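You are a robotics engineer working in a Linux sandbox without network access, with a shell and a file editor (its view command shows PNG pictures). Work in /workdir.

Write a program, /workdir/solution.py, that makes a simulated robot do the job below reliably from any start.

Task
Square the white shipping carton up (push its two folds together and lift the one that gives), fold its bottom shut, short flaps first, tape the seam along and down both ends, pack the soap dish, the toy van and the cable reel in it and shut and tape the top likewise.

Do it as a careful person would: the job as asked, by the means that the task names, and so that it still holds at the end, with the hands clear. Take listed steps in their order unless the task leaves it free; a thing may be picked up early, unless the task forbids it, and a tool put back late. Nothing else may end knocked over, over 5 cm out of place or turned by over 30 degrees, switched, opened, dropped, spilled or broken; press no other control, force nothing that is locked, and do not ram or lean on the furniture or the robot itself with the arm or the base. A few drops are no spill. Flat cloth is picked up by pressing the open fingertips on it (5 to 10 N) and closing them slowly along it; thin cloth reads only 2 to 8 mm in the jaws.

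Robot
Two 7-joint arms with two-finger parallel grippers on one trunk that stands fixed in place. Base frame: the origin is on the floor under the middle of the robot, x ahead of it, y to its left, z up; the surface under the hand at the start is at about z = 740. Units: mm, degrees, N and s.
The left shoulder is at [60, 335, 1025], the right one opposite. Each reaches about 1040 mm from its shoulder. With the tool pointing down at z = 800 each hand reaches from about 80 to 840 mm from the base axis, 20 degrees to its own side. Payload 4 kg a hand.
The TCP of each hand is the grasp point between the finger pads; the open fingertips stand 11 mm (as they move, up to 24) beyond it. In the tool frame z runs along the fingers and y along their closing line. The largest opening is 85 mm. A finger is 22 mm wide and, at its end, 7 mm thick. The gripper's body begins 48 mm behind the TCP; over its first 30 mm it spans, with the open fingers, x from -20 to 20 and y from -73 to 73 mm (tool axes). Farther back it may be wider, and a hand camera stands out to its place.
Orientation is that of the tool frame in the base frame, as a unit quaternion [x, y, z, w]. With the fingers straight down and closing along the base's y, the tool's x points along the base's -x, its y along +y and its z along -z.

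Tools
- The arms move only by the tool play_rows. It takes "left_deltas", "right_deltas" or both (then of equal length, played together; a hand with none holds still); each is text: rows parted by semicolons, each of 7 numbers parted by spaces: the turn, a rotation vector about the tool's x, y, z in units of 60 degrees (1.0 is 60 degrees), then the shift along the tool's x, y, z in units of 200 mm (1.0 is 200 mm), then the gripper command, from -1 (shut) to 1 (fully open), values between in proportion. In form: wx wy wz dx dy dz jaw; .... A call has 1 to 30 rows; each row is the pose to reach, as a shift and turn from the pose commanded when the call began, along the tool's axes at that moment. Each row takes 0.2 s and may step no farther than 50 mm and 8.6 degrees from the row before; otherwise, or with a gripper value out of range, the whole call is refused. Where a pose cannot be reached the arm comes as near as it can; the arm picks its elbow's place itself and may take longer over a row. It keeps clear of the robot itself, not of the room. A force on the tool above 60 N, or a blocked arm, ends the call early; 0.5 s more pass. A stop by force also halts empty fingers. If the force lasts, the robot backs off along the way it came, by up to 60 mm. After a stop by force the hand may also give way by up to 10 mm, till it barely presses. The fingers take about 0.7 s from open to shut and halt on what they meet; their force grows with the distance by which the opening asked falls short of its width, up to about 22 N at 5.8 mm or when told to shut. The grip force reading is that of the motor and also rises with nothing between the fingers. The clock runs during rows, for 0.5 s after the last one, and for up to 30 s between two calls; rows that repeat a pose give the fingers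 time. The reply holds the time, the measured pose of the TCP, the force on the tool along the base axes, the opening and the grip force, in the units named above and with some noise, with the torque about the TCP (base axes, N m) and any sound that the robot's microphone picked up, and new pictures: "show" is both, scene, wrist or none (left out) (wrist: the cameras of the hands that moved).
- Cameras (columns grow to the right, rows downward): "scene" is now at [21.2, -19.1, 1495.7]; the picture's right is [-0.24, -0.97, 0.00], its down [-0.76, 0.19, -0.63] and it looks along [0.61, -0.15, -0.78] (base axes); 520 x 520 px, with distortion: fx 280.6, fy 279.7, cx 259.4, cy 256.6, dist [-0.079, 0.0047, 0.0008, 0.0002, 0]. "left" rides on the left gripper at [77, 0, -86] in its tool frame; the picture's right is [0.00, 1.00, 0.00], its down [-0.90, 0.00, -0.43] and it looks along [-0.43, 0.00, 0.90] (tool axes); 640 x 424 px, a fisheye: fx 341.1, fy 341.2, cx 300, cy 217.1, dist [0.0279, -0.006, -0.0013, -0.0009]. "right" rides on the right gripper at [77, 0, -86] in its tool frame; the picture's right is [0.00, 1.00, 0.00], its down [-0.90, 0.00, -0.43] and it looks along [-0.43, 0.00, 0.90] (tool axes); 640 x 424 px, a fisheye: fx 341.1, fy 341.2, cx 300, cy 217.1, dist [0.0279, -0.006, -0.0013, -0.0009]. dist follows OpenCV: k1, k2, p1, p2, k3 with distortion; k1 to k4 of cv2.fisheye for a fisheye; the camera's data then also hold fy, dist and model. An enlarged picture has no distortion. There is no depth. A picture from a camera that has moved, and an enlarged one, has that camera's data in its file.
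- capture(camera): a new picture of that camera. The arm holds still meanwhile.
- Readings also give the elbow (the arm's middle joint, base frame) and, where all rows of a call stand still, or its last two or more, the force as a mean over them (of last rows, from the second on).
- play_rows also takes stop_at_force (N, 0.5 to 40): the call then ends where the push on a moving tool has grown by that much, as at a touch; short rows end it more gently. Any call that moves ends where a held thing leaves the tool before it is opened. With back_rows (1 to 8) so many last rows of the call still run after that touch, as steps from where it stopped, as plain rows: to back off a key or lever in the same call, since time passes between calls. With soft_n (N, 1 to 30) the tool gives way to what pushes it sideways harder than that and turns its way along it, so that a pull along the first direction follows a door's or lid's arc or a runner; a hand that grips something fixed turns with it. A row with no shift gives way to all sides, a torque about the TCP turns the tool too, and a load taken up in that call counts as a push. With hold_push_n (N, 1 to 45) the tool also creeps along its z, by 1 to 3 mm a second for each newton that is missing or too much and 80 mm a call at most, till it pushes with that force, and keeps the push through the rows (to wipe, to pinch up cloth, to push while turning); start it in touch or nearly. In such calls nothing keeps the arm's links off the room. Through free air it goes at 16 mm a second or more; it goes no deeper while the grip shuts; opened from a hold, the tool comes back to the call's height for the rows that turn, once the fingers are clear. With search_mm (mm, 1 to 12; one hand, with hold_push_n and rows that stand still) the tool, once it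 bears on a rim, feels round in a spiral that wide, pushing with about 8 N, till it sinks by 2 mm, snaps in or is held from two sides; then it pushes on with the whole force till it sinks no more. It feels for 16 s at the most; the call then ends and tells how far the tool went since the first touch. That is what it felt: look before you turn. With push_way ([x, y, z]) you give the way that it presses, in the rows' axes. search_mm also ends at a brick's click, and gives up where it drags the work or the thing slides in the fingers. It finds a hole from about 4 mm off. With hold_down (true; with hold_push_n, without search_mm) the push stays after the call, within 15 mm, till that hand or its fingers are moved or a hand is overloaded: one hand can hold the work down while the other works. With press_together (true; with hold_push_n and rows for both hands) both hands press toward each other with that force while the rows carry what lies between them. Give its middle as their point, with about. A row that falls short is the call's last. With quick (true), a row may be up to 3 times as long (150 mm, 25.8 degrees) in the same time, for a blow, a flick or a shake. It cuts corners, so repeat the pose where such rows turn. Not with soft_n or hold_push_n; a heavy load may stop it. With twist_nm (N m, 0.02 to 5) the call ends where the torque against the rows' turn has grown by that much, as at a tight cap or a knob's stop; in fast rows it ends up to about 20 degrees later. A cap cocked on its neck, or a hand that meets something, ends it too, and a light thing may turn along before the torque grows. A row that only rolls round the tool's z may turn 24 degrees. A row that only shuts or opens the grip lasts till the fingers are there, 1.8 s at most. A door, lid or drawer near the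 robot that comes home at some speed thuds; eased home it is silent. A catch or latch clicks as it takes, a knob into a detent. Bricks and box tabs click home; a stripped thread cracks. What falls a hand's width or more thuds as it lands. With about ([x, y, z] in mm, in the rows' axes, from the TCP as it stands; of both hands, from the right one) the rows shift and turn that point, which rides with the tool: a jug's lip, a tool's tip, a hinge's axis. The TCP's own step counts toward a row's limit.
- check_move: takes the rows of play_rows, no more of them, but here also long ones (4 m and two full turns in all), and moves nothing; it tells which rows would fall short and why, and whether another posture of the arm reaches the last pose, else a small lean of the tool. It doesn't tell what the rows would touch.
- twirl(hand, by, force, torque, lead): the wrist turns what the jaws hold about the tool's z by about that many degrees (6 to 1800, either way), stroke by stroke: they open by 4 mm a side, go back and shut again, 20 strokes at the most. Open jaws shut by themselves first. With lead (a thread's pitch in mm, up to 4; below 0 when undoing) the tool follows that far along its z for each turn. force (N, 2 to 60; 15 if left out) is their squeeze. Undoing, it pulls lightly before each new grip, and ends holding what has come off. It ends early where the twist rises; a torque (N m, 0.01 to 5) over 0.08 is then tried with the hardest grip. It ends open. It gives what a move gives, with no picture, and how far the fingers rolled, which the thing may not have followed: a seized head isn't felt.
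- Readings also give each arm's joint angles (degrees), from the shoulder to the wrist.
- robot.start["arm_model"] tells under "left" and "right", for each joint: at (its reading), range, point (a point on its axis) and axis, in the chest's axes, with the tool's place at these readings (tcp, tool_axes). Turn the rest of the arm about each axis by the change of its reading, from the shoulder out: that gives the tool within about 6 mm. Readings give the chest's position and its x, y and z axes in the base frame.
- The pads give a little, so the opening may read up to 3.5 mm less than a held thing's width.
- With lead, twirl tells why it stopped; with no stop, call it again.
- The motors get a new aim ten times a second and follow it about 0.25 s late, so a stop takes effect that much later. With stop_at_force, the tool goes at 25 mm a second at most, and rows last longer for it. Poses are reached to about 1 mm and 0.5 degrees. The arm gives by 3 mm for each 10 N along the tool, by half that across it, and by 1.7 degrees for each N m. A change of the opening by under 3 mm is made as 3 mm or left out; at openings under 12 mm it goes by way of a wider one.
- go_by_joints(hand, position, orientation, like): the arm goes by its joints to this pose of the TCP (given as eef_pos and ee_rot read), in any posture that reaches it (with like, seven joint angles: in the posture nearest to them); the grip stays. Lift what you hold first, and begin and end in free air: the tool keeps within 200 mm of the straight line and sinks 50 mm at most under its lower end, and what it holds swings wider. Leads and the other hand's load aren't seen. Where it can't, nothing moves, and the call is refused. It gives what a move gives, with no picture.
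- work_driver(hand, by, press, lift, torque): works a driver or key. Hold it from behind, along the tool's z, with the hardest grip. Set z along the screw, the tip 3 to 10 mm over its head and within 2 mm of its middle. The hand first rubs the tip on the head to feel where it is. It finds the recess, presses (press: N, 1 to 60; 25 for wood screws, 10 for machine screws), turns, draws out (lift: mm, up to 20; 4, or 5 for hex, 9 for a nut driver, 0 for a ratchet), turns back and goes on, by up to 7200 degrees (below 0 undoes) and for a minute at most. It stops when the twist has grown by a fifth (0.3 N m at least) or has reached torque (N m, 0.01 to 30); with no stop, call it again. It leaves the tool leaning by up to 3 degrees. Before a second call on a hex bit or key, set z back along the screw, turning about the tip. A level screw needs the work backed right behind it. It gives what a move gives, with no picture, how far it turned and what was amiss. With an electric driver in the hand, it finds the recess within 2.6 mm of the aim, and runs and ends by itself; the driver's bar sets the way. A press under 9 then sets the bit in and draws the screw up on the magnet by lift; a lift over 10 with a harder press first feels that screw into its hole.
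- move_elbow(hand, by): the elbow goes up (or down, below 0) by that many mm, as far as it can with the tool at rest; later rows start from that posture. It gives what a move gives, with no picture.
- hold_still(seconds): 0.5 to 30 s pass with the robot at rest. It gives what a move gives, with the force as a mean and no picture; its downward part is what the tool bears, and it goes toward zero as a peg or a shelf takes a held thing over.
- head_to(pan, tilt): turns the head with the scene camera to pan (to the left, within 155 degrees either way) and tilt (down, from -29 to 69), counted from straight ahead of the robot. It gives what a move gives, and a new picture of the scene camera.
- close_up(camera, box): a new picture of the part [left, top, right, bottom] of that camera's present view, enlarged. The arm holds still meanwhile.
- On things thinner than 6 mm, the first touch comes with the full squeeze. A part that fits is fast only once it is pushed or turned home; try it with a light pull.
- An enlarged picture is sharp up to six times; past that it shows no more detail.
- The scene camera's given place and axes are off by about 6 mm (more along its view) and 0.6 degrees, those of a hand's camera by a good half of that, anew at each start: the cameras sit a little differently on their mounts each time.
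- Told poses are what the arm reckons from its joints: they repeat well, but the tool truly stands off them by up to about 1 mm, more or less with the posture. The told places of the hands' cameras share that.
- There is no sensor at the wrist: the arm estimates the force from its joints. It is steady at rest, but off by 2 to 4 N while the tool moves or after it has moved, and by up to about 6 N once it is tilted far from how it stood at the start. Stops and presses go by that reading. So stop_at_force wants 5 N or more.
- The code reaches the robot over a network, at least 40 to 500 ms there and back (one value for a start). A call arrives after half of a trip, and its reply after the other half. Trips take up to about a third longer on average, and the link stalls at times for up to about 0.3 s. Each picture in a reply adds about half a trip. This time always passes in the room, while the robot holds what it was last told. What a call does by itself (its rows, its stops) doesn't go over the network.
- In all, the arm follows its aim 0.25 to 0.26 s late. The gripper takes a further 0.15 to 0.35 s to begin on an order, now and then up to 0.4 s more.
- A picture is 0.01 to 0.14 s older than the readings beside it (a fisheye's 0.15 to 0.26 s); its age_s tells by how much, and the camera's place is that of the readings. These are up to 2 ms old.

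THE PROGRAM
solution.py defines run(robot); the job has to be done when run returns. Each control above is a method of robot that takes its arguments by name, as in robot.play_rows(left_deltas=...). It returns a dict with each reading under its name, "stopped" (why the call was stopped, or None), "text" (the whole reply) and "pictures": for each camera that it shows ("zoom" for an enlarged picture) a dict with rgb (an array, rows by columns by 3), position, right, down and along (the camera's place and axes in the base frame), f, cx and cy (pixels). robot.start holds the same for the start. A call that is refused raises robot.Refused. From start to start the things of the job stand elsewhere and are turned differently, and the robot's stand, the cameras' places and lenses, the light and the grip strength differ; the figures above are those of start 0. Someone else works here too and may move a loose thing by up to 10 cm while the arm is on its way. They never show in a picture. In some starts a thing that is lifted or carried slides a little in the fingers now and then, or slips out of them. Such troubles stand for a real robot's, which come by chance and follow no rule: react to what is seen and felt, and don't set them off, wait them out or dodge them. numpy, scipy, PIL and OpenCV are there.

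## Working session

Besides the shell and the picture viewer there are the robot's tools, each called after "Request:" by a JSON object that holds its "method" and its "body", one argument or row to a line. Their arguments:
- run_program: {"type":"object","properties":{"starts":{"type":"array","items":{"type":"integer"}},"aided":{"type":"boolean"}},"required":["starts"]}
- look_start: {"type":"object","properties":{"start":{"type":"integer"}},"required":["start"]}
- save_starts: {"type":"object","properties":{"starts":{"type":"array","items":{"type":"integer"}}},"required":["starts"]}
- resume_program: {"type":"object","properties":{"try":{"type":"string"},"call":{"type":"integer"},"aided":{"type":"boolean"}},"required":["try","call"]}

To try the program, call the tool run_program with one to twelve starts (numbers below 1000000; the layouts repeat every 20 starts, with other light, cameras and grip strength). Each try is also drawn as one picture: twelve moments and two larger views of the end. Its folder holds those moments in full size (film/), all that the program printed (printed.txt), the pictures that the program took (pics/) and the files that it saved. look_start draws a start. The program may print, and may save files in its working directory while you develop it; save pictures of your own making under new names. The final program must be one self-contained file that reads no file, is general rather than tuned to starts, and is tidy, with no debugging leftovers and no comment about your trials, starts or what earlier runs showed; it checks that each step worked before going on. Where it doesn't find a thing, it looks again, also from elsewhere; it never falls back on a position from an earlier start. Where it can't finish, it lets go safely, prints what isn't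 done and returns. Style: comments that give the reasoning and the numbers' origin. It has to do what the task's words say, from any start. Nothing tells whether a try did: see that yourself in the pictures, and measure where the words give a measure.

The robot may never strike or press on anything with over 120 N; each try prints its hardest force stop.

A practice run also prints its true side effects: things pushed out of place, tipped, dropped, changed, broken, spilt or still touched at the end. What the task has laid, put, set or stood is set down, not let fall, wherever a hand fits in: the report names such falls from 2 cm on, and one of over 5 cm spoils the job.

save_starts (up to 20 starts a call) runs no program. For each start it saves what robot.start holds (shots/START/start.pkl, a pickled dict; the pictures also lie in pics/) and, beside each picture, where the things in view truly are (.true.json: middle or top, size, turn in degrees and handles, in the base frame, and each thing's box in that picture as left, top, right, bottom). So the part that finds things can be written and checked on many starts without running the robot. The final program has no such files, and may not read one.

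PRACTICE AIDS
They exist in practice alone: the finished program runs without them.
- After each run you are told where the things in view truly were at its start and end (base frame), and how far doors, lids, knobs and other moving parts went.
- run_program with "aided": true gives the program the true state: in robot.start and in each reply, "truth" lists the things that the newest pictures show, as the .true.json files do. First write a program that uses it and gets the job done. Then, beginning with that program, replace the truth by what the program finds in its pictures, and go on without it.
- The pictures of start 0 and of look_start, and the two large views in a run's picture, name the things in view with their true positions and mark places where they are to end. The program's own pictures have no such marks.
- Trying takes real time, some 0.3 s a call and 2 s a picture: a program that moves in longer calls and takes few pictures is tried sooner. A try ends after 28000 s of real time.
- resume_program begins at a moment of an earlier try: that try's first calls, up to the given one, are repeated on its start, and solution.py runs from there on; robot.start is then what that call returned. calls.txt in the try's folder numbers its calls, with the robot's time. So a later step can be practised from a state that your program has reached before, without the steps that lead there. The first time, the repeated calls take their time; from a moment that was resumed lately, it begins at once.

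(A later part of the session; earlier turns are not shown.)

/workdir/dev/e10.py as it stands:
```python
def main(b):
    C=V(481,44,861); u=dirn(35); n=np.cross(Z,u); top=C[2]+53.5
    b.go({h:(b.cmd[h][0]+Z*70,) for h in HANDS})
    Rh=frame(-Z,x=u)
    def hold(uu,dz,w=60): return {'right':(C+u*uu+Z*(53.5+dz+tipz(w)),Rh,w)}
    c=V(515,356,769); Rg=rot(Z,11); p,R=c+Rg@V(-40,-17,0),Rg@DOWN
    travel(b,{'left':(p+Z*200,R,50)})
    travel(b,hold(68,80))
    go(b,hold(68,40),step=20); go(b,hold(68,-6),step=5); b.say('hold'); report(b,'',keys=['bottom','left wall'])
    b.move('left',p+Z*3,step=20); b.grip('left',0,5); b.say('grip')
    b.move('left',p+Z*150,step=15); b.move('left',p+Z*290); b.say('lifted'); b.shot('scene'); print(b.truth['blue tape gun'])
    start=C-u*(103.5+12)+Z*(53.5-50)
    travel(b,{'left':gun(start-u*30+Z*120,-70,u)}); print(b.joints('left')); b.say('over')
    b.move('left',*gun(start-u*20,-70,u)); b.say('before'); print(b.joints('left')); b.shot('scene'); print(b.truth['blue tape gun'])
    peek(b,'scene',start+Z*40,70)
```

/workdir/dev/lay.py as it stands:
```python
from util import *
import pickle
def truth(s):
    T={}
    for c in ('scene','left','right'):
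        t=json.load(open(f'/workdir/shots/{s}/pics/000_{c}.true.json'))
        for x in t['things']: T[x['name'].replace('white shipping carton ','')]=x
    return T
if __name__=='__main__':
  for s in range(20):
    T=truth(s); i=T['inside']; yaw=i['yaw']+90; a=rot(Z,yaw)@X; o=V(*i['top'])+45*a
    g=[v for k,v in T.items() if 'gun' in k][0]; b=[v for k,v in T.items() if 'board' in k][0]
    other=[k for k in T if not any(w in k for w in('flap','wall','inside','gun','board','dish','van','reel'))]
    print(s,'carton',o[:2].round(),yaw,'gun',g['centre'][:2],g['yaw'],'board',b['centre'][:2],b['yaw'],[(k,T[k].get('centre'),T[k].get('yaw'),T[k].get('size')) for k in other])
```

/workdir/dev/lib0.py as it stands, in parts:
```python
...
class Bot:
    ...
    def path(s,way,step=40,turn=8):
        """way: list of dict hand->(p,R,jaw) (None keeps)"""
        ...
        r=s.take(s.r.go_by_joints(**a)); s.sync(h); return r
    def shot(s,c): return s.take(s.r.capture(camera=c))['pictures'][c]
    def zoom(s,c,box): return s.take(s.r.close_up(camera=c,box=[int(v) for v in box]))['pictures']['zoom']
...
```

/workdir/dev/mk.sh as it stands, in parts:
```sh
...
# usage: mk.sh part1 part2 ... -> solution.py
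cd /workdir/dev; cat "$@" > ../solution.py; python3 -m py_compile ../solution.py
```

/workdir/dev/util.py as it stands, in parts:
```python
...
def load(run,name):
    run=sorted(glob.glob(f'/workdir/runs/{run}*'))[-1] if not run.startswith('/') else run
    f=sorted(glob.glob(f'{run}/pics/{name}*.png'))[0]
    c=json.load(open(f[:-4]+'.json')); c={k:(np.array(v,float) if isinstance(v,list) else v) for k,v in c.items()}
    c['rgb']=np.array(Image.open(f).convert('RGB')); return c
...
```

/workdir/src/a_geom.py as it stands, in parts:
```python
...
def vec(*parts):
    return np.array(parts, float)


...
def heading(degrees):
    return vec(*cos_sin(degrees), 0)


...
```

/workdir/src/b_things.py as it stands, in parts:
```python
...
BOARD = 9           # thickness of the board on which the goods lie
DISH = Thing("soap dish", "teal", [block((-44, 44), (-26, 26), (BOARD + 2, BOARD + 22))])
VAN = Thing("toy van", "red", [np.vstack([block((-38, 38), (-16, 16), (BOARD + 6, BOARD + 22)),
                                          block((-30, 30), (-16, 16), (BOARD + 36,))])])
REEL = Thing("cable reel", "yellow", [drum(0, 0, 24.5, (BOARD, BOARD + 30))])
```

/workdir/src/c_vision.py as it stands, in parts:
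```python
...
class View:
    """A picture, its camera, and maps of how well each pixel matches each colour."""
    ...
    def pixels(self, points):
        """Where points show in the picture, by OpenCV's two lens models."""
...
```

View /tmp/m.png

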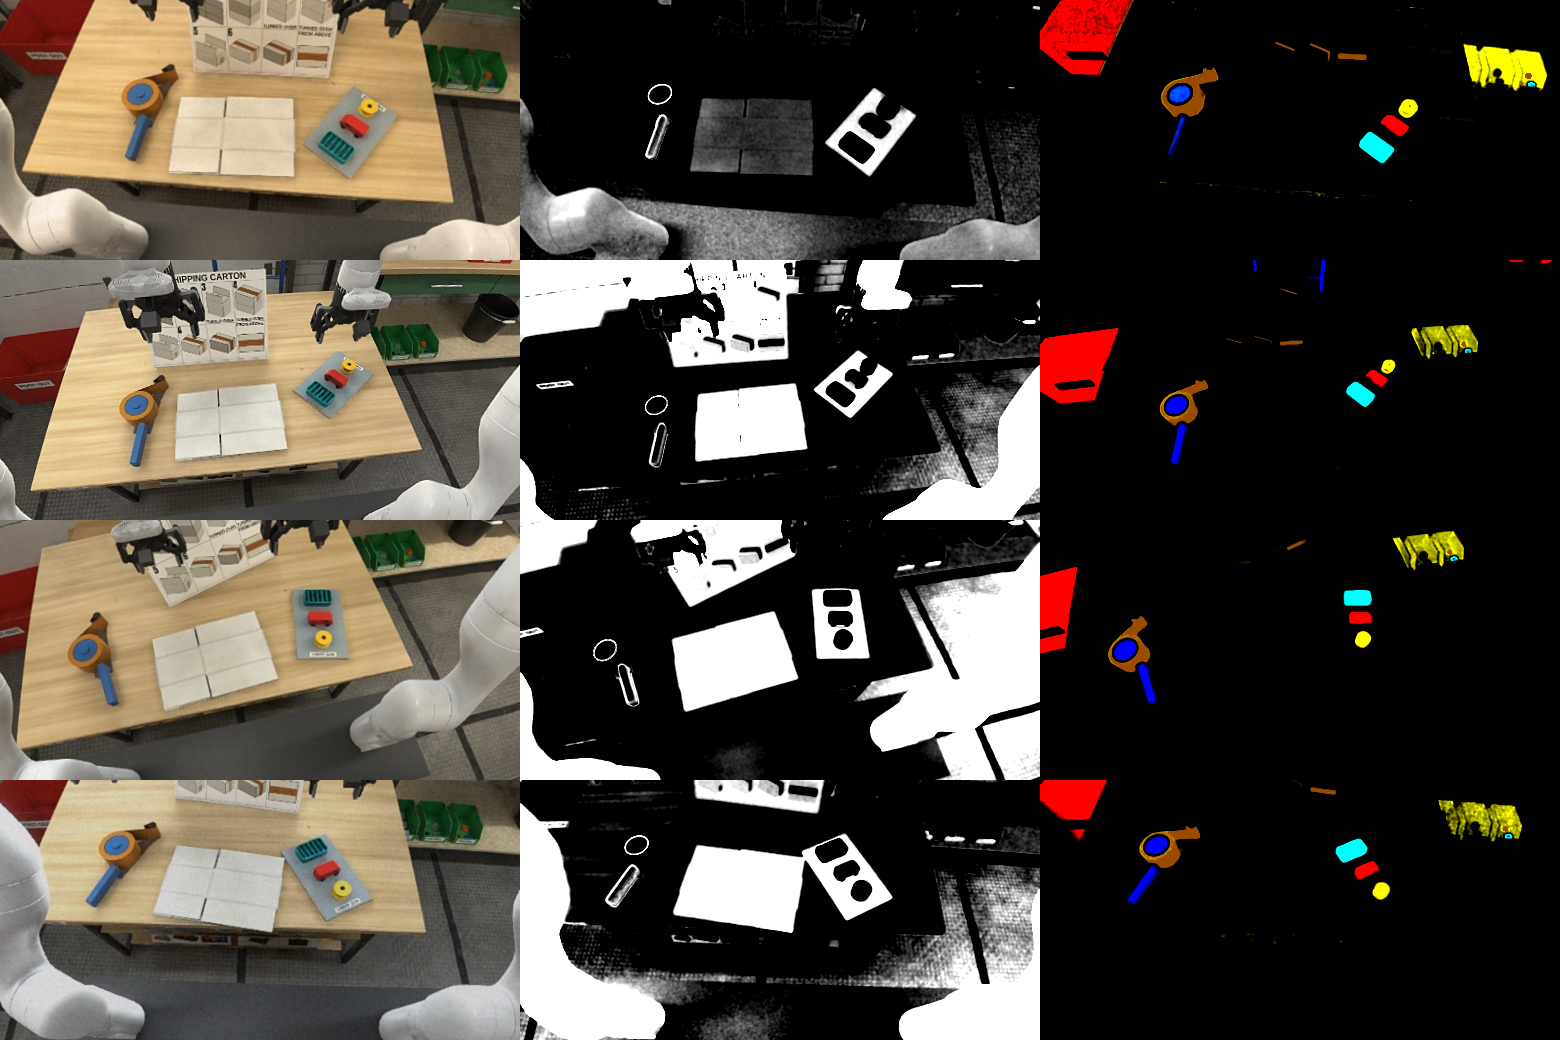

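```bash
cd /workdir; cat > /tmp/v3.py <<'E'
import sys,time,json,pickle; sys.path.insert(0,'/workdir/dev')
exec(''.join(open('/workdir/src/'+f).read() for f in ('a_geom.py','b_things.py','c_vision.py')))
from lay import truth
np.set_printoptions(precision=2,suppress=True,linewidth=200)
D={}
for s in range(40):
    st=pickle.load(open(f'/workdir/shots/{s}/start.pkl','rb')); T={**truth((s+20)%40),**truth(s)}
    i=T['inside']; yaw=i['yaw']+180; c=vec(*i['top'])+45*heading(yaw-90); c[2]=750; u=heading(yaw); a=heading(yaw-90)
    for cam in ('scene','left','right'):
        p=st['pictures'][cam]; v=View(p); rgb=cv2.GaussianBlur(p['rgb'].astype(np.float32),(0,0),.7); L=np.log(rgb+8)
        rg,gb,li=L[...,0]-L[...,1],L[...,1]-L[...,2],rgb.max(2)
        cand=(gb>.1)&(gb<.65)&(rg>-.05)&(rg<.35)&(li>.55*np.percentile(li,90))
        w=gb+rg/2; ref=np.percentile(w[cand],75); wood=cand&(abs(w-ref)<.08); r0,g0,l0=np.median(rg[wood]),np.median(gb[wood]),np.median(li[wood])
        D.setdefault('wood',[]).append((r0,g0,l0,s))
        def put(k,P):
            x,y=v.pixels(np.array(P)); ok=(x>2)&(y>2)&(x<rgb.shape[1]-2)&(y<rgb.shape[0]*(1 if cam=='scene' else .6)-2)
            if ok.mean()>.9:
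                x,y=x[ok].round().astype(int),y[ok].round().astype(int); D.setdefault(k,[]).append((np.median(rg[y,x])-r0,np.median(gb[y,x])-g0,np.median(li[y,x])/l0,s))
        put('white',[c+u*k+a*j for k in (-200,-120,-50,50) for j in (-90,0,90)])
        put('truewood',[c+u*k+a*j-10*Z for k in (-260,-120,-50,50,130) for j in (160,180)])
        if cam!='scene':
          for k in ('soap dish','toy van','cable reel'):
            t=T.get(k)
            if t: put(k,[vec(*t['centre'])+8*Z+heading(q)*11 for q in range(0,360,45)])
          t=T.get('blue tape gun')
          if t:
            o,gx,gy=vec(*t['centre']),heading(t['yaw']),heading(t['yaw']+90)
            put('handle',[o+gx*k-17*gy+8*Z for k in range(-140,-40,10)]); put('hub',[o+38*gx+9.5*gy+25*Z+20*heading(q) for q in range(0,360,30)]); put('roll',[o+38*gx+9.5*gy+24*Z+45*heading(q) for q in range(0,360,30)])
for k,v in D.items():
    v=np.array(v); print('%-10s %3d'%(k,len(v)),'rg',np.percentile(v[:,0],[0,5,50,95,100]),'gb',np.percentile(v[:,1],[0,5,50,95,100]),'light',np.percentile(v[:,2],[0,5,50,95,100]))
E
python3 /tmp/v3.py
```

```text
wood       120 rg [0.03 0.07 0.12 0.19 0.22] gb [0.22 0.25 0.29 0.36 0.39] light [142.69 168.65 209.48 249.71 254.68]
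white       75 rg [-0.18 -0.14 -0.13 -0.1  -0.03] gb [-0.31 -0.28 -0.25 -0.23 -0.22] light [0.79 0.92 1.07 1.15 1.23]
truewood   101 rg [-0.03 -0.01  0.    0.03  0.06] gb [-0.07 -0.01  0.01  0.03  0.07] light [0.63 0.77 0.91 1.   1.03]
toy van     46 rg [0.78 0.84 0.99 1.15 1.23] gb [-0.21 -0.19 -0.17 -0.13 -0.1 ] light [0.91 0.95 1.05 1.14 1.18]
cable reel  42 rg [-0.18 -0.13 -0.06  0.03  0.07] gb [0.05 0.17 0.5  0.71 0.93] light [0.99 1.   1.09 1.25 1.31]
handle      25 rg [-0.58 -0.56 -0.44 -0.29 -0.28] gb [-0.65 -0.62 -0.57 -0.5  -0.48] light [0.49 0.64 0.9  1.13 1.25]
hub         41 rg [-0.65 -0.63 -0.58 -0.47 -0.41] gb [-0.68 -0.66 -0.63 -0.58 -0.57] light [0.71 0.75 0.85 1.05 1.2 ]
roll        40 rg [0.13 0.15 0.23 0.26 0.26] gb [0.19 0.31 0.5  0.59 0.61] light [0.83 0.91 1.01 1.18 1.26]
soap dish   44 rg [-1.63 -1.32 -1.12 -0.77 -0.67] gb [-0.34 -0.33 -0.31 -0.29 -0.25] light [0.22 0.25 0.38 0.57 0.74]
```

```bash
cd /workdir; ls; ls dev src
```

```text
__pycache__
dev
pics
runs
shots
solution.py
src
start0
dev:
e1.py
e10.py
e11.py
e12.py
e13.py
e14.py
e15.py
e2.py
e3.py
e4.py
e5.py
e6.py
e7.py
e8.py
e9.py
lay.py
lib0.py
lib1.py
mk.sh
mont.py
util.py

src:
a_geom.py
b_things.py
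c_vision.py
```

```bash
cd /workdir; cat src/a_geom.py src/b_things.py src/c_vision.py
```

```text
"""Square up a flat carton, shut and tape its bottom, pack it, shut and tape its top.

Units are mm, degrees, N and s, in the base frame. A hand's pose is (position of the
TCP, rotation matrix, opening). A thing's place on the table is (x, y, heading).
"""
import cv2
import numpy as np
from scipy.spatial.transform import Rotation

X, Y, Z = np.eye(3)
HANDS = ("left", "right")
TABLE = 740.0       # nominal height; where a millimetre counts it is felt for


class Trouble(Exception):
    """A step did not work."""


class Slipped(Trouble):
    """What a hand held has left its fingers."""


# ---------------------------------------------------------------- geometry

def vec(*parts):
    return np.array(parts, float)


def unit(v):
    return v / np.linalg.norm(v, axis=-1, keepdims=True)


def cos_sin(degrees):
    return np.cos(np.radians(degrees)), np.sin(np.radians(degrees))


def wrap(degrees, period=360):
    return (degrees + period / 2) % period - period / 2


def heading(degrees):
    return vec(*cos_sin(degrees), 0)


def turn_by(rotation_vector):
    return Rotation.from_rotvec(np.radians(rotation_vector)).as_matrix()


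def turn_of(matrix):
    return np.degrees(Rotation.from_matrix(matrix).as_rotvec())


def tool_axes(z, x):
    """Tool frame with the fingers along z and the camera's side toward x."""
    z = unit(z)
    x = unit(x - z * (x @ z))
    return np.column_stack([x, np.cross(z, x), z])


def table_frame(place):
    """Origin on the table, the heading, and the direction to its left."""
    return vec(place[0], place[1], TABLE), heading(place[2]), heading(place[2] + 90)


# ---------------------------------------------------------------- the things

def block(xs, ys, zs):
    return np.array([(x, y, z) for x in xs for y in ys for z in zs], float)


def drum(x, y, radius, zs):
    return np.array([vec(x, y, z) + radius * heading(a) for a in range(0, 360, 30) for z in zs])


class Thing:
    """A coloured shape: convex solids in a frame that stands on the table."""

    spacing = 14        # between the outline's probes
    enough = 0.55       # share of the outline that has to lie on an edge

    def __init__(self, name, colour, shape):
        self.name, self.colour, self.shape = name, colour, shape

    def solids(self, place):
        origin, along, across = table_frame(place)
        return [origin + solid @ [along, across, Z] for solid in self.shape]


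# The carton measures 200 x 140 x 100, in 4 mm card, with 70 mm flaps. From its centre:
END, SIDE = 102.0, 72.0                 # the middle of an end wall and of a long wall
CARD = 1.5                              # from there to the card's face
SHORT_HINGE, LONG_HINGE = 47.5, 51.5    # the creases of the short and of the long flaps
FLAP = 70.0
SHUT, OPEN = LONG_HINGE + 2, LONG_HINGE + FLAP      # a shut end, the rim of an open one


class Tube(Thing):
    """The carton before it is stood up: it lies on a long wall, with its flaps out.

    Its place is that of this wall, headed along it toward the left fold. The place's
    fourth number is the angle in that fold: 2 when flat, 90 when square.
    """

    spacing = 25

    def __init__(self):
        super().__init__("carton", "white", None)

    def solids(self, place):
        c, s = cos_sin(place[3])
        rise = vec(-2 * SIDE * c, 0, 2 * SIDE * s)
        wall = block((-100, END), (-OPEN, OPEN), (1, 4))
        self.shape = [np.vstack([wall, wall + rise])]
        return super().solids(place)


class Box(Thing):
    """The squared carton, with its centre and its top so high above the table."""

    spacing = 20
    enough = 0.45

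    def __init__(self, width, centre, top):
        ends = (-END - CARD, END + CARD)
        super().__init__("carton", "white", [block(ends, (-width, width), (0, top))])
        self.centre = centre


# The gun lies on its side. Its frame is at the middle of its bounding box, 29 mm up,
# with x from the handle to the roller. Its handle and the roll's hub are blue.
GUN = Thing("tape gun", "blue", [block((-153, -26), (-27, -7), (17, 41)),
                                 drum(38, 9.5, 37, (52, 54))])
BOARD = 9           # thickness of the board on which the goods lie
DISH = Thing("soap dish", "teal", [block((-44, 44), (-26, 26), (BOARD + 2, BOARD + 22))])
VAN = Thing("toy van", "red", [np.vstack([block((-38, 38), (-16, 16), (BOARD + 6, BOARD + 22)),
                                          block((-30, 30), (-16, 16), (BOARD + 36,))])])
REEL = Thing("cable reel", "yellow", [drum(0, 0, 24.5, (BOARD, BOARD + 30))])


# ---------------------------------------------------------------- vision
# Every thing is found the same way: the outline that its shape would have in a picture
# is slid over a map of the thing's colour, coarsely at first, then edge by edge.

def ramp(value, low, high):
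    return np.clip((value - low) / (high - low), 0, 1)


class View:
    """A picture, its camera, and maps of how well each pixel matches each colour."""

    def __init__(self, picture):
        self.camera = picture
        self.eye = np.asarray(picture["position"], float)
        self.axes = np.array([picture[k] for k in ("right", "down", "along")], float)
        rgb = cv2.GaussianBlur(np.asarray(picture["rgb"], np.float32), (0, 0), 0.7)
        red, green, blue = np.log(rgb + 8).transpose(2, 0, 1)
        # Log ratios don't change with shading. The wooden table fills most of every
        # picture, so it serves as the reference for each camera's cast and gain.
        rg, gb, light = red - green, green - blue, rgb.max(axis=2)
        wood = (gb > 0.15) & (gb < 0.6) & (rg > -0.05) & (rg < 0.35) & (light > 60)
        if wood.sum() < 500:
            wood = light >= np.median(light)
        wood_gb = np.median(gb[wood])
        rg, gb = rg - np.median(rg[wood]), gb - wood_gb
        light = light / np.median(light[wood])
        # White lies about 0.3 below wood in warmth, less where the picture is burnt out.
        paleness = -(gb + rg / 2) / np.clip(wood_gb + 0.05, 0.2, 0.3)
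        self.dark = light < 0.4
        self.maps = {
            "wood": (abs(paleness) < 0.6) & ~self.dark,
            "white": ramp(paleness, 0.25, 0.75) * ramp(light, 0.4, 0.55) * ramp(rg, -0.5, -0.35),
            "blue": ramp(-rg - gb, 0.7, 1.1) * ramp(-gb, 0.35, 0.5),
            "teal": ramp(-rg, 0.45, 0.75) * ramp(abs(gb + 0.28), 0.3, 0.2),
            "red": ramp(rg, 0.5, 0.8) * ramp(gb, 0.25, 0.1),
            "yellow": ramp(gb, 0.25, 0.55) * ramp(rg, 0.25, 0.15),
            "orange": ramp(gb, 0.15, 0.35) * ramp(rg, 0.1, 0.22),
        }

    def pixels(self, points):
        """Where points show in the picture, by OpenCV's two lens models."""
        camera, k = self.camera, self.camera["dist"]
        x, y, z = np.moveaxis((points - self.eye) @ self.axes.T, -1, 0)
        if camera.get("model") == "fisheye":
            radius = np.hypot(x, y) + 1e-9
            t = np.arctan2(radius, z)
            t2 = t * t
            scale = t * (1 + t2 * (k[0] + t2 * (k[1] + t2 * (k[2] + t2 * k[3])))) / radius
            a, b = x * scale, y * scale
        else:
            a, b = x / np.maximum(z, 1), y / np.maximum(z, 1)
            r2 = np.minimum(a * a + b * b, 3)
            gain = 1 + r2 * (k[0] + r2 * (k[1] + r2 * k[4]))
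            a, b = (a * gain + 2 * k[2] * a * b + k[3] * (r2 + 2 * a * a),
                    b * gain + k[2] * (r2 + 2 * b * b) + 2 * k[3] * a * b)
        return camera["cx"] + camera["f"] * a, camera["cy"] + camera["fy"] * b

    def sample(self, colour, points):
        """The colour's map at a 2-D array of points; NaN outside the picture."""
        columns, rows = self.pixels(points)
        return cv2.remap(self.maps[colour].astype(np.float32), columns.astype(np.float32),
                         rows.astype(np.float32), cv2.INTER_LINEAR, borderValue=np.nan)


def outline(view, solids, spacing):
    """Points on the outline of some convex solids, as the view sees them.

    Returns the points, their outward directions, and the weights that make the points
    out of the solids' corners (so that they can follow a change of the shape).
    """
    corners = np.vstack(solids)
    sight = tool_axes(corners.mean(axis=0) - view.eye, view.axes[0])

    def flatten(points):
        seen = (points - view.eye) @ sight
        return (1000 * seen[:, :2] / np.maximum(seen[:, 2:], 1)).astype(np.float32)

    flat, first, hulls, weights, edges = flatten(corners), 0, [], [], []
    for solid in solids:
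        ring = first + cv2.convexHull(flat[first:first + len(solid)], returnPoints=False)[:, 0]
        first += len(solid)
        hulls.append(flat[ring])
        for i, j in zip(ring, np.roll(ring, -1)):
            count = max(1, round(np.linalg.norm(corners[j] - corners[i]) / spacing))
            for t in (np.arange(count) + 0.5) / count:
                weights.append(np.zeros(len(corners)))
                weights[-1][[i, j]] = 1 - t, t
                edges.append(corners[j] - corners[i])
    weights = np.array(weights)
    points = weights @ corners
    outward = unit(np.cross(edges, points - view.eye))
    free = np.array([all(cv2.pointPolygonTest(hull, tuple(map(float, p)), False) < 0
                         for hull in hulls) for p in flatten(points + 5 * outward)])
    return points[free], outward[free], weights[free]


def search(views, thing, guess, reach, turns):
    """The place within reach of a guess at which the outline best parts the thing's
    colour from its surroundings. Probes 7 mm to either side bridge the 10 mm grid."""
    steps = np.arange(-reach, reach + 1, 10.0)
    shifts = np.array([(x, y, 0) for x in steps for y in steps])
    best, found = -1, guess
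    for turn in turns:
        place = np.array(guess, float)
        place[2] += turn
        score = np.zeros(len(shifts))
        for view in views:
            points, outward, _ = outline(view, thing.solids(place), thing.spacing)
            inner, outer = (view.sample(thing.colour, shifts[:, None] + points + side * outward)
                            for side in (-7, 7))
            score += np.nan_to_num(inner - outer).mean(axis=1)
        if score.max() > best:
            best, found = score.max(), place
            found[:2] += shifts[score.argmax(), :2]
    return found


def refine(views, thing, place):
    """Least-squares fit of the outline to the edges next to it.

    Returns the place, and the share of the outline in view that lies on an edge.
    """
    place = np.array(place, float)
    for window in (14, 10, 7, 7):
        offsets = np.arange(-window - 2, window + 3.0)
        corners = np.vstack(thing.solids(place))
        moves = [np.vstack(thing.solids(place + d)) - corners for d in np.eye(len(place))]
        slopes, errors, in_view = [], [], 0
        for view in views:
            points, outward, weights = outline(view, thing.solids(place), thing.spacing / 2)
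            profile = view.sample(thing.colour,
                                  points[:, None] + offsets[:, None] * outward[:, None])
            seen = ~np.isnan(profile).any(axis=1)
            fall = np.nan_to_num(profile[:, :-4] - profile[:, 4:])
            peak = np.maximum(fall - 0.8 * fall.max(axis=1, keepdims=True), 0) + 1e-9
            edge = seen & (fall.max(axis=1) > 0.35)
            errors.append((peak @ offsets[2:-2] / peak.sum(axis=1))[edge])
            slopes.append(np.stack([(weights @ m * outward).sum(axis=1) for m in moves], 1)[edge])
            in_view += seen.sum()
        slopes, errors = np.vstack(slopes), np.concatenate(errors)
        change = np.zeros(len(place))
        for _ in range(5):      # stray edges lose their weight; what no edge shows stays put
            trusted = slopes.T / (1 + ((errors - slopes @ change) / 4) ** 2)
            change = np.linalg.solve(trusted @ slopes + 0.3 * np.eye(len(place)), trusted @ errors)
        place += change
    return place, (abs(errors - slopes @ change) < 5).sum() / max(in_view, 20)


def locate(views, thing, guess, reach=0, turns=(0,)):
    """The thing's place as the views show it, or None if they don't show it there."""
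    if reach:
        guess = search(views, thing, guess, reach, turns)
    place, share = refine(views, thing, guess)
    return place if share > thing.enough else None
```

```bash
cd /workdir; cat dev/lib0.py dev/lib1.py
```

```text
import numpy as np, cv2, time, pickle
from scipy.spatial.transform import Rotation as Rot
np.set_printoptions(precision=1, suppress=True, linewidth=160)
X,Y,Z=np.eye(3)
def V(*a): return np.array(a,float)
def unit(v): v=np.asarray(v,float); return v/np.linalg.norm(v)
def rot(axis,deg): return Rot.from_rotvec(unit(axis)*np.radians(deg)).as_matrix()
def frame(z,y=None,x=None):
    z=unit(z)
    if y is not None:
        y=unit(np.asarray(y,float)-z*np.dot(y,z)); x=np.cross(y,z)
    else:
        x=unit(np.asarray(x,float)-z*np.dot(x,z)); y=np.cross(z,x)
    return np.column_stack([x,y,z])
DOWN=frame(-Z,y=Y)
def rvec(R): return np.degrees(Rot.from_matrix(R).as_rotvec())
HANDS=('left','right')
CAM_P=V(77,0,-86); CAM_A=unit([-0.431,0,0.9024])
class Abort(Exception): pass
def run(robot):
    b=Bot(robot)
    try: main(b)
    except Abort as e: print('ABORT',e); b.say(); print(b.joints('left'),b.joints('right')); report(b,'abort')
class Bot:
    def __init__(s,robot):
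        s.r=robot; s.last=robot.start; s.cmd={}; s.jaw={}; s.truth={}
        s.take(robot.start)
        for h in HANDS:
            s.cmd[h]=s.pose(h); w=s.width(h)
            s.jaw[h]=0. if s.last[h+'_finger_force']>8 else min(w,85.)
    def take(s,r):
        if 'left_eef_pos' in r or 'right_eef_pos' in r: s.last={**s.last,**r}
        t=r.get('truth')
        if t:
            for th in (t['things'] if isinstance(t,dict) else t): s.truth[th['name'].replace('white shipping carton ','')]=th
        return r
    def pose(s,h): return np.array(s.last[h+'_eef_pos'],float),Rot.from_quat(s.last[h+'_ee_rot']).as_matrix()
    def force(s,h): return np.array(s.last[h+'_force'],float)
    def moment(s,h): return np.array(s.last[h+'_moment'],float)
    def width(s,h): return s.last[h+'_grip_width']
    def joints(s,h): return np.array(s.last[h+'_joint angles'])
    def sync(s,h): s.cmd[h]=s.pose(h)
    def rows(s,h,poses):
        p0,R0=s.cmd[h]
        return ';'.join(' '.join('%.5f'%v for v in [*(rvec(R0.T@R)/60),*(R0.T@(p-p0)/200),np.clip(j/42.5-1,-1,1)]) for p,R,j in poses)
    def play(s,paths,show='none',**kw):
        """paths: hand -> list of (p,R,jaw), a row each"""
        n=max(len(v) for v in paths.values())
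        paths={h:list(v)+[v[-1]]*(n-len(v)) for h,v in paths.items()}
        for i in range(0,n,30):
            a={h+'_deltas':s.rows(h,v[i:i+30]) for h,v in paths.items()}
            r=s.take(s.r.play_rows(**a,show=show if i+30>=n else 'none',**kw))
            for h,v in paths.items():
                p,R,j=v[min(i+30,n)-1]; s.cmd[h]=(p,R); s.jaw[h]=j
            extra=[l for l in r['text'].split('\n') if not l.startswith(('time','left_','right_','chest','head')) and 'joints allow' not in l and 'stops so far' not in l]
            if extra and 'as much as was asked' not in extra[0]: print('   TEXT:',' / '.join(extra)[:300])
            short=any('short' in l for l in extra)
            if r['stopped'] or short or 'hold_push_n' in kw or 'soft_n' in kw:
                for h in paths: s.sync(h)
                if short or (r['stopped'] and 'as much as was asked' not in r['text']): raise Abort(str(r['stopped']))
                if r['stopped']: break
        return r
    def path(s,way,step=40,turn=8):
        """way: list of dict hand->(p,R,jaw) (None keeps)"""
        hs=[h for h in HANDS if any(h in w for w in way)]
        cur={h:(*s.cmd[h],s.jaw[h]) for h in hs}; out={h:[] for h in hs}
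        for w in way:
            nxt={}
            for h in hs:
                t=tuple(w.get(h,()))+(None,)*3
                nxt[h]=tuple(cur[h][k] if t[k] is None else t[k] for k in range(3))
            st=w.get('step',step); tn=w.get('turn',turn)
            n=max([w.get('n',1)]+[int(np.ceil(max(np.linalg.norm(nxt[h][0]-cur[h][0])/st,np.linalg.norm(rvec(cur[h][1].T@nxt[h][1]))/tn)-1e-6)) for h in hs])
            for h in hs:
                p0,R0,j0=cur[h]; p1,R1,j1=nxt[h]; w_=np.radians(rvec(R0.T@R1))
                for k in range(1,n+1):
                    out[h].append((p0+(np.asarray(p1,float)-p0)*k/n,R0@Rot.from_rotvec(w_*k/n).as_matrix(),j1))
            cur=nxt
        return out
    def go(s,*way,step=40,turn=8,**kw): return s.play(s.path(way,step,turn),**kw)
    def move(s,h,p=None,R=None,jaw=None,n=1,**kw): return s.go({h:(p,R,jaw),'n':n},**kw)
    def grip(s,h,jaw,n=4): return s.move(h,jaw=jaw,n=n)
    def byjoints(s,h,p,R,like=None):
        a=dict(hand=h,position=[float(v) for v in p],orientation=[float(v) for v in Rot.from_matrix(R).as_quat()])
        if like is not None: a['like']=[float(v) for v in like]
        r=s.take(s.r.go_by_joints(**a)); s.sync(h); return r
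    def shot(s,c): return s.take(s.r.capture(camera=c))['pictures'][c]
    def zoom(s,c,box): return s.take(s.r.close_up(camera=c,box=[int(v) for v in box]))['pictures']['zoom']
    def still(s,t=0.5): return s.take(s.r.hold_still(seconds=t))
    def say(s,tag=''):
        o=tag+' t=%.0f'%s.last['time']
        for h in HANDS:
            p,R=s.pose(h); o+=' | %s p%s e%s F%s w%.1f'%(h[0].upper(),p,p-s.cmd[h][0],s.force(h),s.width(h))
        print(o)
def campose(eye,target,upish):
    """tool pose so that hand camera at eye looks at target; upish ~ tool x"""
    a=unit(np.asarray(target,float)-eye); F=frame(a,x=upish); R=F@frame(CAM_A,y=Y).T
    return eye-R@CAM_P,R
def project(c,P):
    d=np.asarray(P,float)-c['position']; x=d@c['right']; y=d@c['down']; z=d@c['along']
    k=c.get('dist'); m=c.get('model')
    if m=='fisheye':
        r=np.hypot(x,y); t=np.arctan2(r,z); td=t*(1+k[0]*t**2+k[1]*t**4+k[2]*t**6+k[3]*t**8); sc=td/np.maximum(r,1e-9); a,b=x*sc,y*sc
    elif k is not None:
        a,b=x/z,y/z; r2=a*a+b*b; g=1+k[0]*r2+k[1]*r2*r2+k[4]*r2**3
        a,b=a*g+2*k[2]*a*b+k[3]*(r2+2*a*a),b*g+k[2]*(r2+2*b*b)+2*k[3]*a*b
    else: a,b=x/z,y/z
    return np.stack([c['cx']+c['f']*a,c['cy']+c.get('fy',c['f'])*b],-1)
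def ray(c,uv):
    uv=np.asarray(uv,float); a=(uv[...,0]-c['cx'])/c['f']; b=(uv[...,1]-c['cy'])/c.get('fy',c['f']); k=c.get('dist'); m=c.get('model')
    if m=='fisheye':
        td=np.hypot(a,b); t=td.copy()
        for _ in range(8): t=td/(1+k[0]*t**2+k[1]*t**4+k[2]*t**6+k[3]*t**8)
        sc=np.sin(t)/np.maximum(td,1e-9); x,y,z=a*sc,b*sc,np.cos(t)
    else:
        x,y=a,b
        if k is not None:
            for _ in range(12):
                r2=x*x+y*y; g=1+k[0]*r2+k[1]*r2*r2+k[4]*r2**3
                x,y=(a-2*k[2]*x*y-k[3]*(r2+2*x*x))/g,(b-k[2]*(r2+2*y*y)-2*k[3]*x*y)/g
        z=np.ones_like(x)
    d=x[...,None]*c['right']+y[...,None]*c['down']+z[...,None]*c['along']
    return d/np.linalg.norm(d,axis=-1,keepdims=True)
def onplane(c,uv,p0,n=Z):
    d=ray(c,uv); return c['position']+d*(((np.asarray(p0,float)-c['position'])@n)/(d@n))[...,None]
class Arm:
    def __init__(s,start,h):
        m=start['arm_model'][h]; s.q0=np.array(m['at']); s.lim=np.array(m['range']); o=np.array(start['chest position']); A=np.array(start['chest axes']).T
        s.pt=np.array(m['point'])@A.T+o; s.ax=np.array([unit(a) for a in m['axis']])@A.T; s.p=A@np.array(m['tcp'])+o; s.R=A@Rot.from_matrix(np.array(m['tool_axes']).T).as_matrix()
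    def fk(s,q):
        R=np.eye(3); t=np.zeros(3); pts=[]; axs=[]
        Rs=Rot.from_rotvec(s.ax*np.radians(q-s.q0)[:,None]).as_matrix()
        for i in range(7):
            pts.append(R@s.pt[i]+t); axs.append(R@s.ax[i])
            t=t+R@(s.pt[i]-Rs[i]@s.pt[i]); R=R@Rs[i]
        return R@s.p+t,R@s.R,np.array(pts),np.array(axs)
    def ik(s,p,R,q,margin=3,it=60):
        q=np.array(q,float); lo=s.lim[:,0]+margin; hi=s.lim[:,1]-margin
        for _ in range(it):
            pp,RR,pts,axs=s.fk(q); e=np.r_[(p-pp)/300,np.radians(rvec(R@RR.T))]
            if np.linalg.norm(e)<1e-3: break
            J=np.vstack([np.cross(axs,pp-pts).T/300,axs.T])
            for k in range(2):
                dq=np.degrees(J.T@np.linalg.solve(J@J.T+1e-3*np.eye(6),e))
                bad=((q>=hi-1e-6)&(dq>0))|((q<=lo+1e-6)&(dq<0))
                if not bad.any(): break
                J=J*~bad
            q=np.clip(q+dq*min(1,15/max(np.abs(dq).max(),1e-9)),lo,hi)
        return q,np.linalg.norm(e)*300
def report(b,tag='',cam='scene',keys=None):
    b.truth={}
    if cam: b.shot(cam)
    o=tag+': '
    for k,t in b.truth.items():
        if 'now' in t and (keys is None or any(w in k for w in keys)): o+='%s=%.1f '%(''.join(w[:2] for w in k.split()),t['now'])
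    for k in ('white shipping carton','inside'):
        if k in b.truth: t=b.truth[k]; o+=' %s %s yaw %s tilt %s'%(k[:6],t.get('centre',t.get('top')),t.get('yaw'),t.get('tilt'))
    print(o)
def swing_twist(R0,R1):
    D=R0.T@R1; q=Rot.from_matrix(D).as_quat(); g=np.degrees(2*np.arctan2(q[2],q[3])); g=(g+180)%360-180
    return rvec(D@rot(Z,-g)),g
def route(b,h,p1,R1,q=None,start=None):
    """way points to a pose, rolling whichever way joint 7 allows"""
    arm=b.arms[h]; p0,R0=start or b.cmd[h]; sw,g=swing_twist(R0,R1); best=None
    for gg in sorted((g,g-360,g+360),key=abs)[:2]:
        n=int(max(2,(abs(gg)+np.linalg.norm(sw))/25,np.linalg.norm(p1-p0)/100))+1; qq=b.joints(h) if q is None else q; way=[]; worst=0
        for k in range(1,n+1):
            t=k/n; p=p0+(p1-p0)*t; R=R0@Rot.from_rotvec(np.radians(sw)*t).as_matrix()@rot(Z,gg*t)
            qq,e=arm.ik(p,R,qq); worst=max(worst,e); way.append((p,R))
        cost=worst+max(0,abs(qq[6])-165)
        if best is None or cost<best[0]-1: best=(cost,way)
        if cost<1: break
    return best[1]
def travel(b,targets,**kw):
    if not hasattr(b,'arms'): b.arms={h:Arm(b.r.start,h) for h in HANDS}
    paths={}
    for h,t in targets.items():
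        j=t[2] if len(t)>2 else None
        paths[h]=b.path([{h:(p,R,j)} for p,R in route(b,h,t[0],t[1])],45,8.3)[h]
    return b.play(paths,**kw)
def peek(b,cam,P,half):
    c=b.shot(cam); uv=project(c,P); H,W=c['rgb'].shape[:2]; uv=np.clip(uv,half,[W-half,H-half]); return b.zoom(cam,[uv[0]-half,uv[1]-half,uv[0]+half,uv[1]+half])
def cs(d): return np.cos(np.radians(d)),np.sin(np.radians(d))
def tipz(w): return 24-57+np.sqrt(57**2-max(w/2-6.3,0)**2)
def go(b,*w,**k):
    try: return b.go(*w,**k)
    except Abort as e:
        if 'held thing' not in str(e): raise
        print('  ..',e); return b.go(w[-1],step=8)
def clamp(C,u,roll,gap,pitch=40,w=40):
    """both hands on the end walls round point C"""
    up=rot(u,roll)@Z; c,s=cs(pitch); out={}
    for h,sg in (('left',1),('right',-1)):
        R=frame(-sg*u*c-up*s,x=up); out[h]=(C+sg*u*(103.5+gap)-R@V(11,0,tipz(w)),R,w)
    return out
def flap(C,out,half,hz,al,r,tilt,gap=0,along=0):
    """closed fingertip on the outer face of the flap on side `out` at angle al"""
    c,s=cs(al); d=-out*s+Z*c; n=out*c+Z*s
    ct,st=cs(tilt); R=frame(-Z*ct-out*st,x=out)
    tip=C+out*half+Z*hz+d*r+n*(1.5+gap+11*abs(n@R[:,0]))+np.cross(Z,out)*along
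    return (tip-R@V(0,0,24),R,0)
ROLLER=V(141.5,-50.5,0)
GP=V(-52,-17,-5); GR=rot(Y,-38)@frame(-Z,y=Y)
def gun(roller,psi,s):
    c,sn=cs(psi); gx=s*c+Z*sn; gz=np.cross(Z,s); Rg=np.column_stack([gx,np.cross(gz,gx),gz])
    return roller-Rg@ROLLER+Rg@GP,Rg@GR
def dirn(beta): return rot(Z,beta)@X
```

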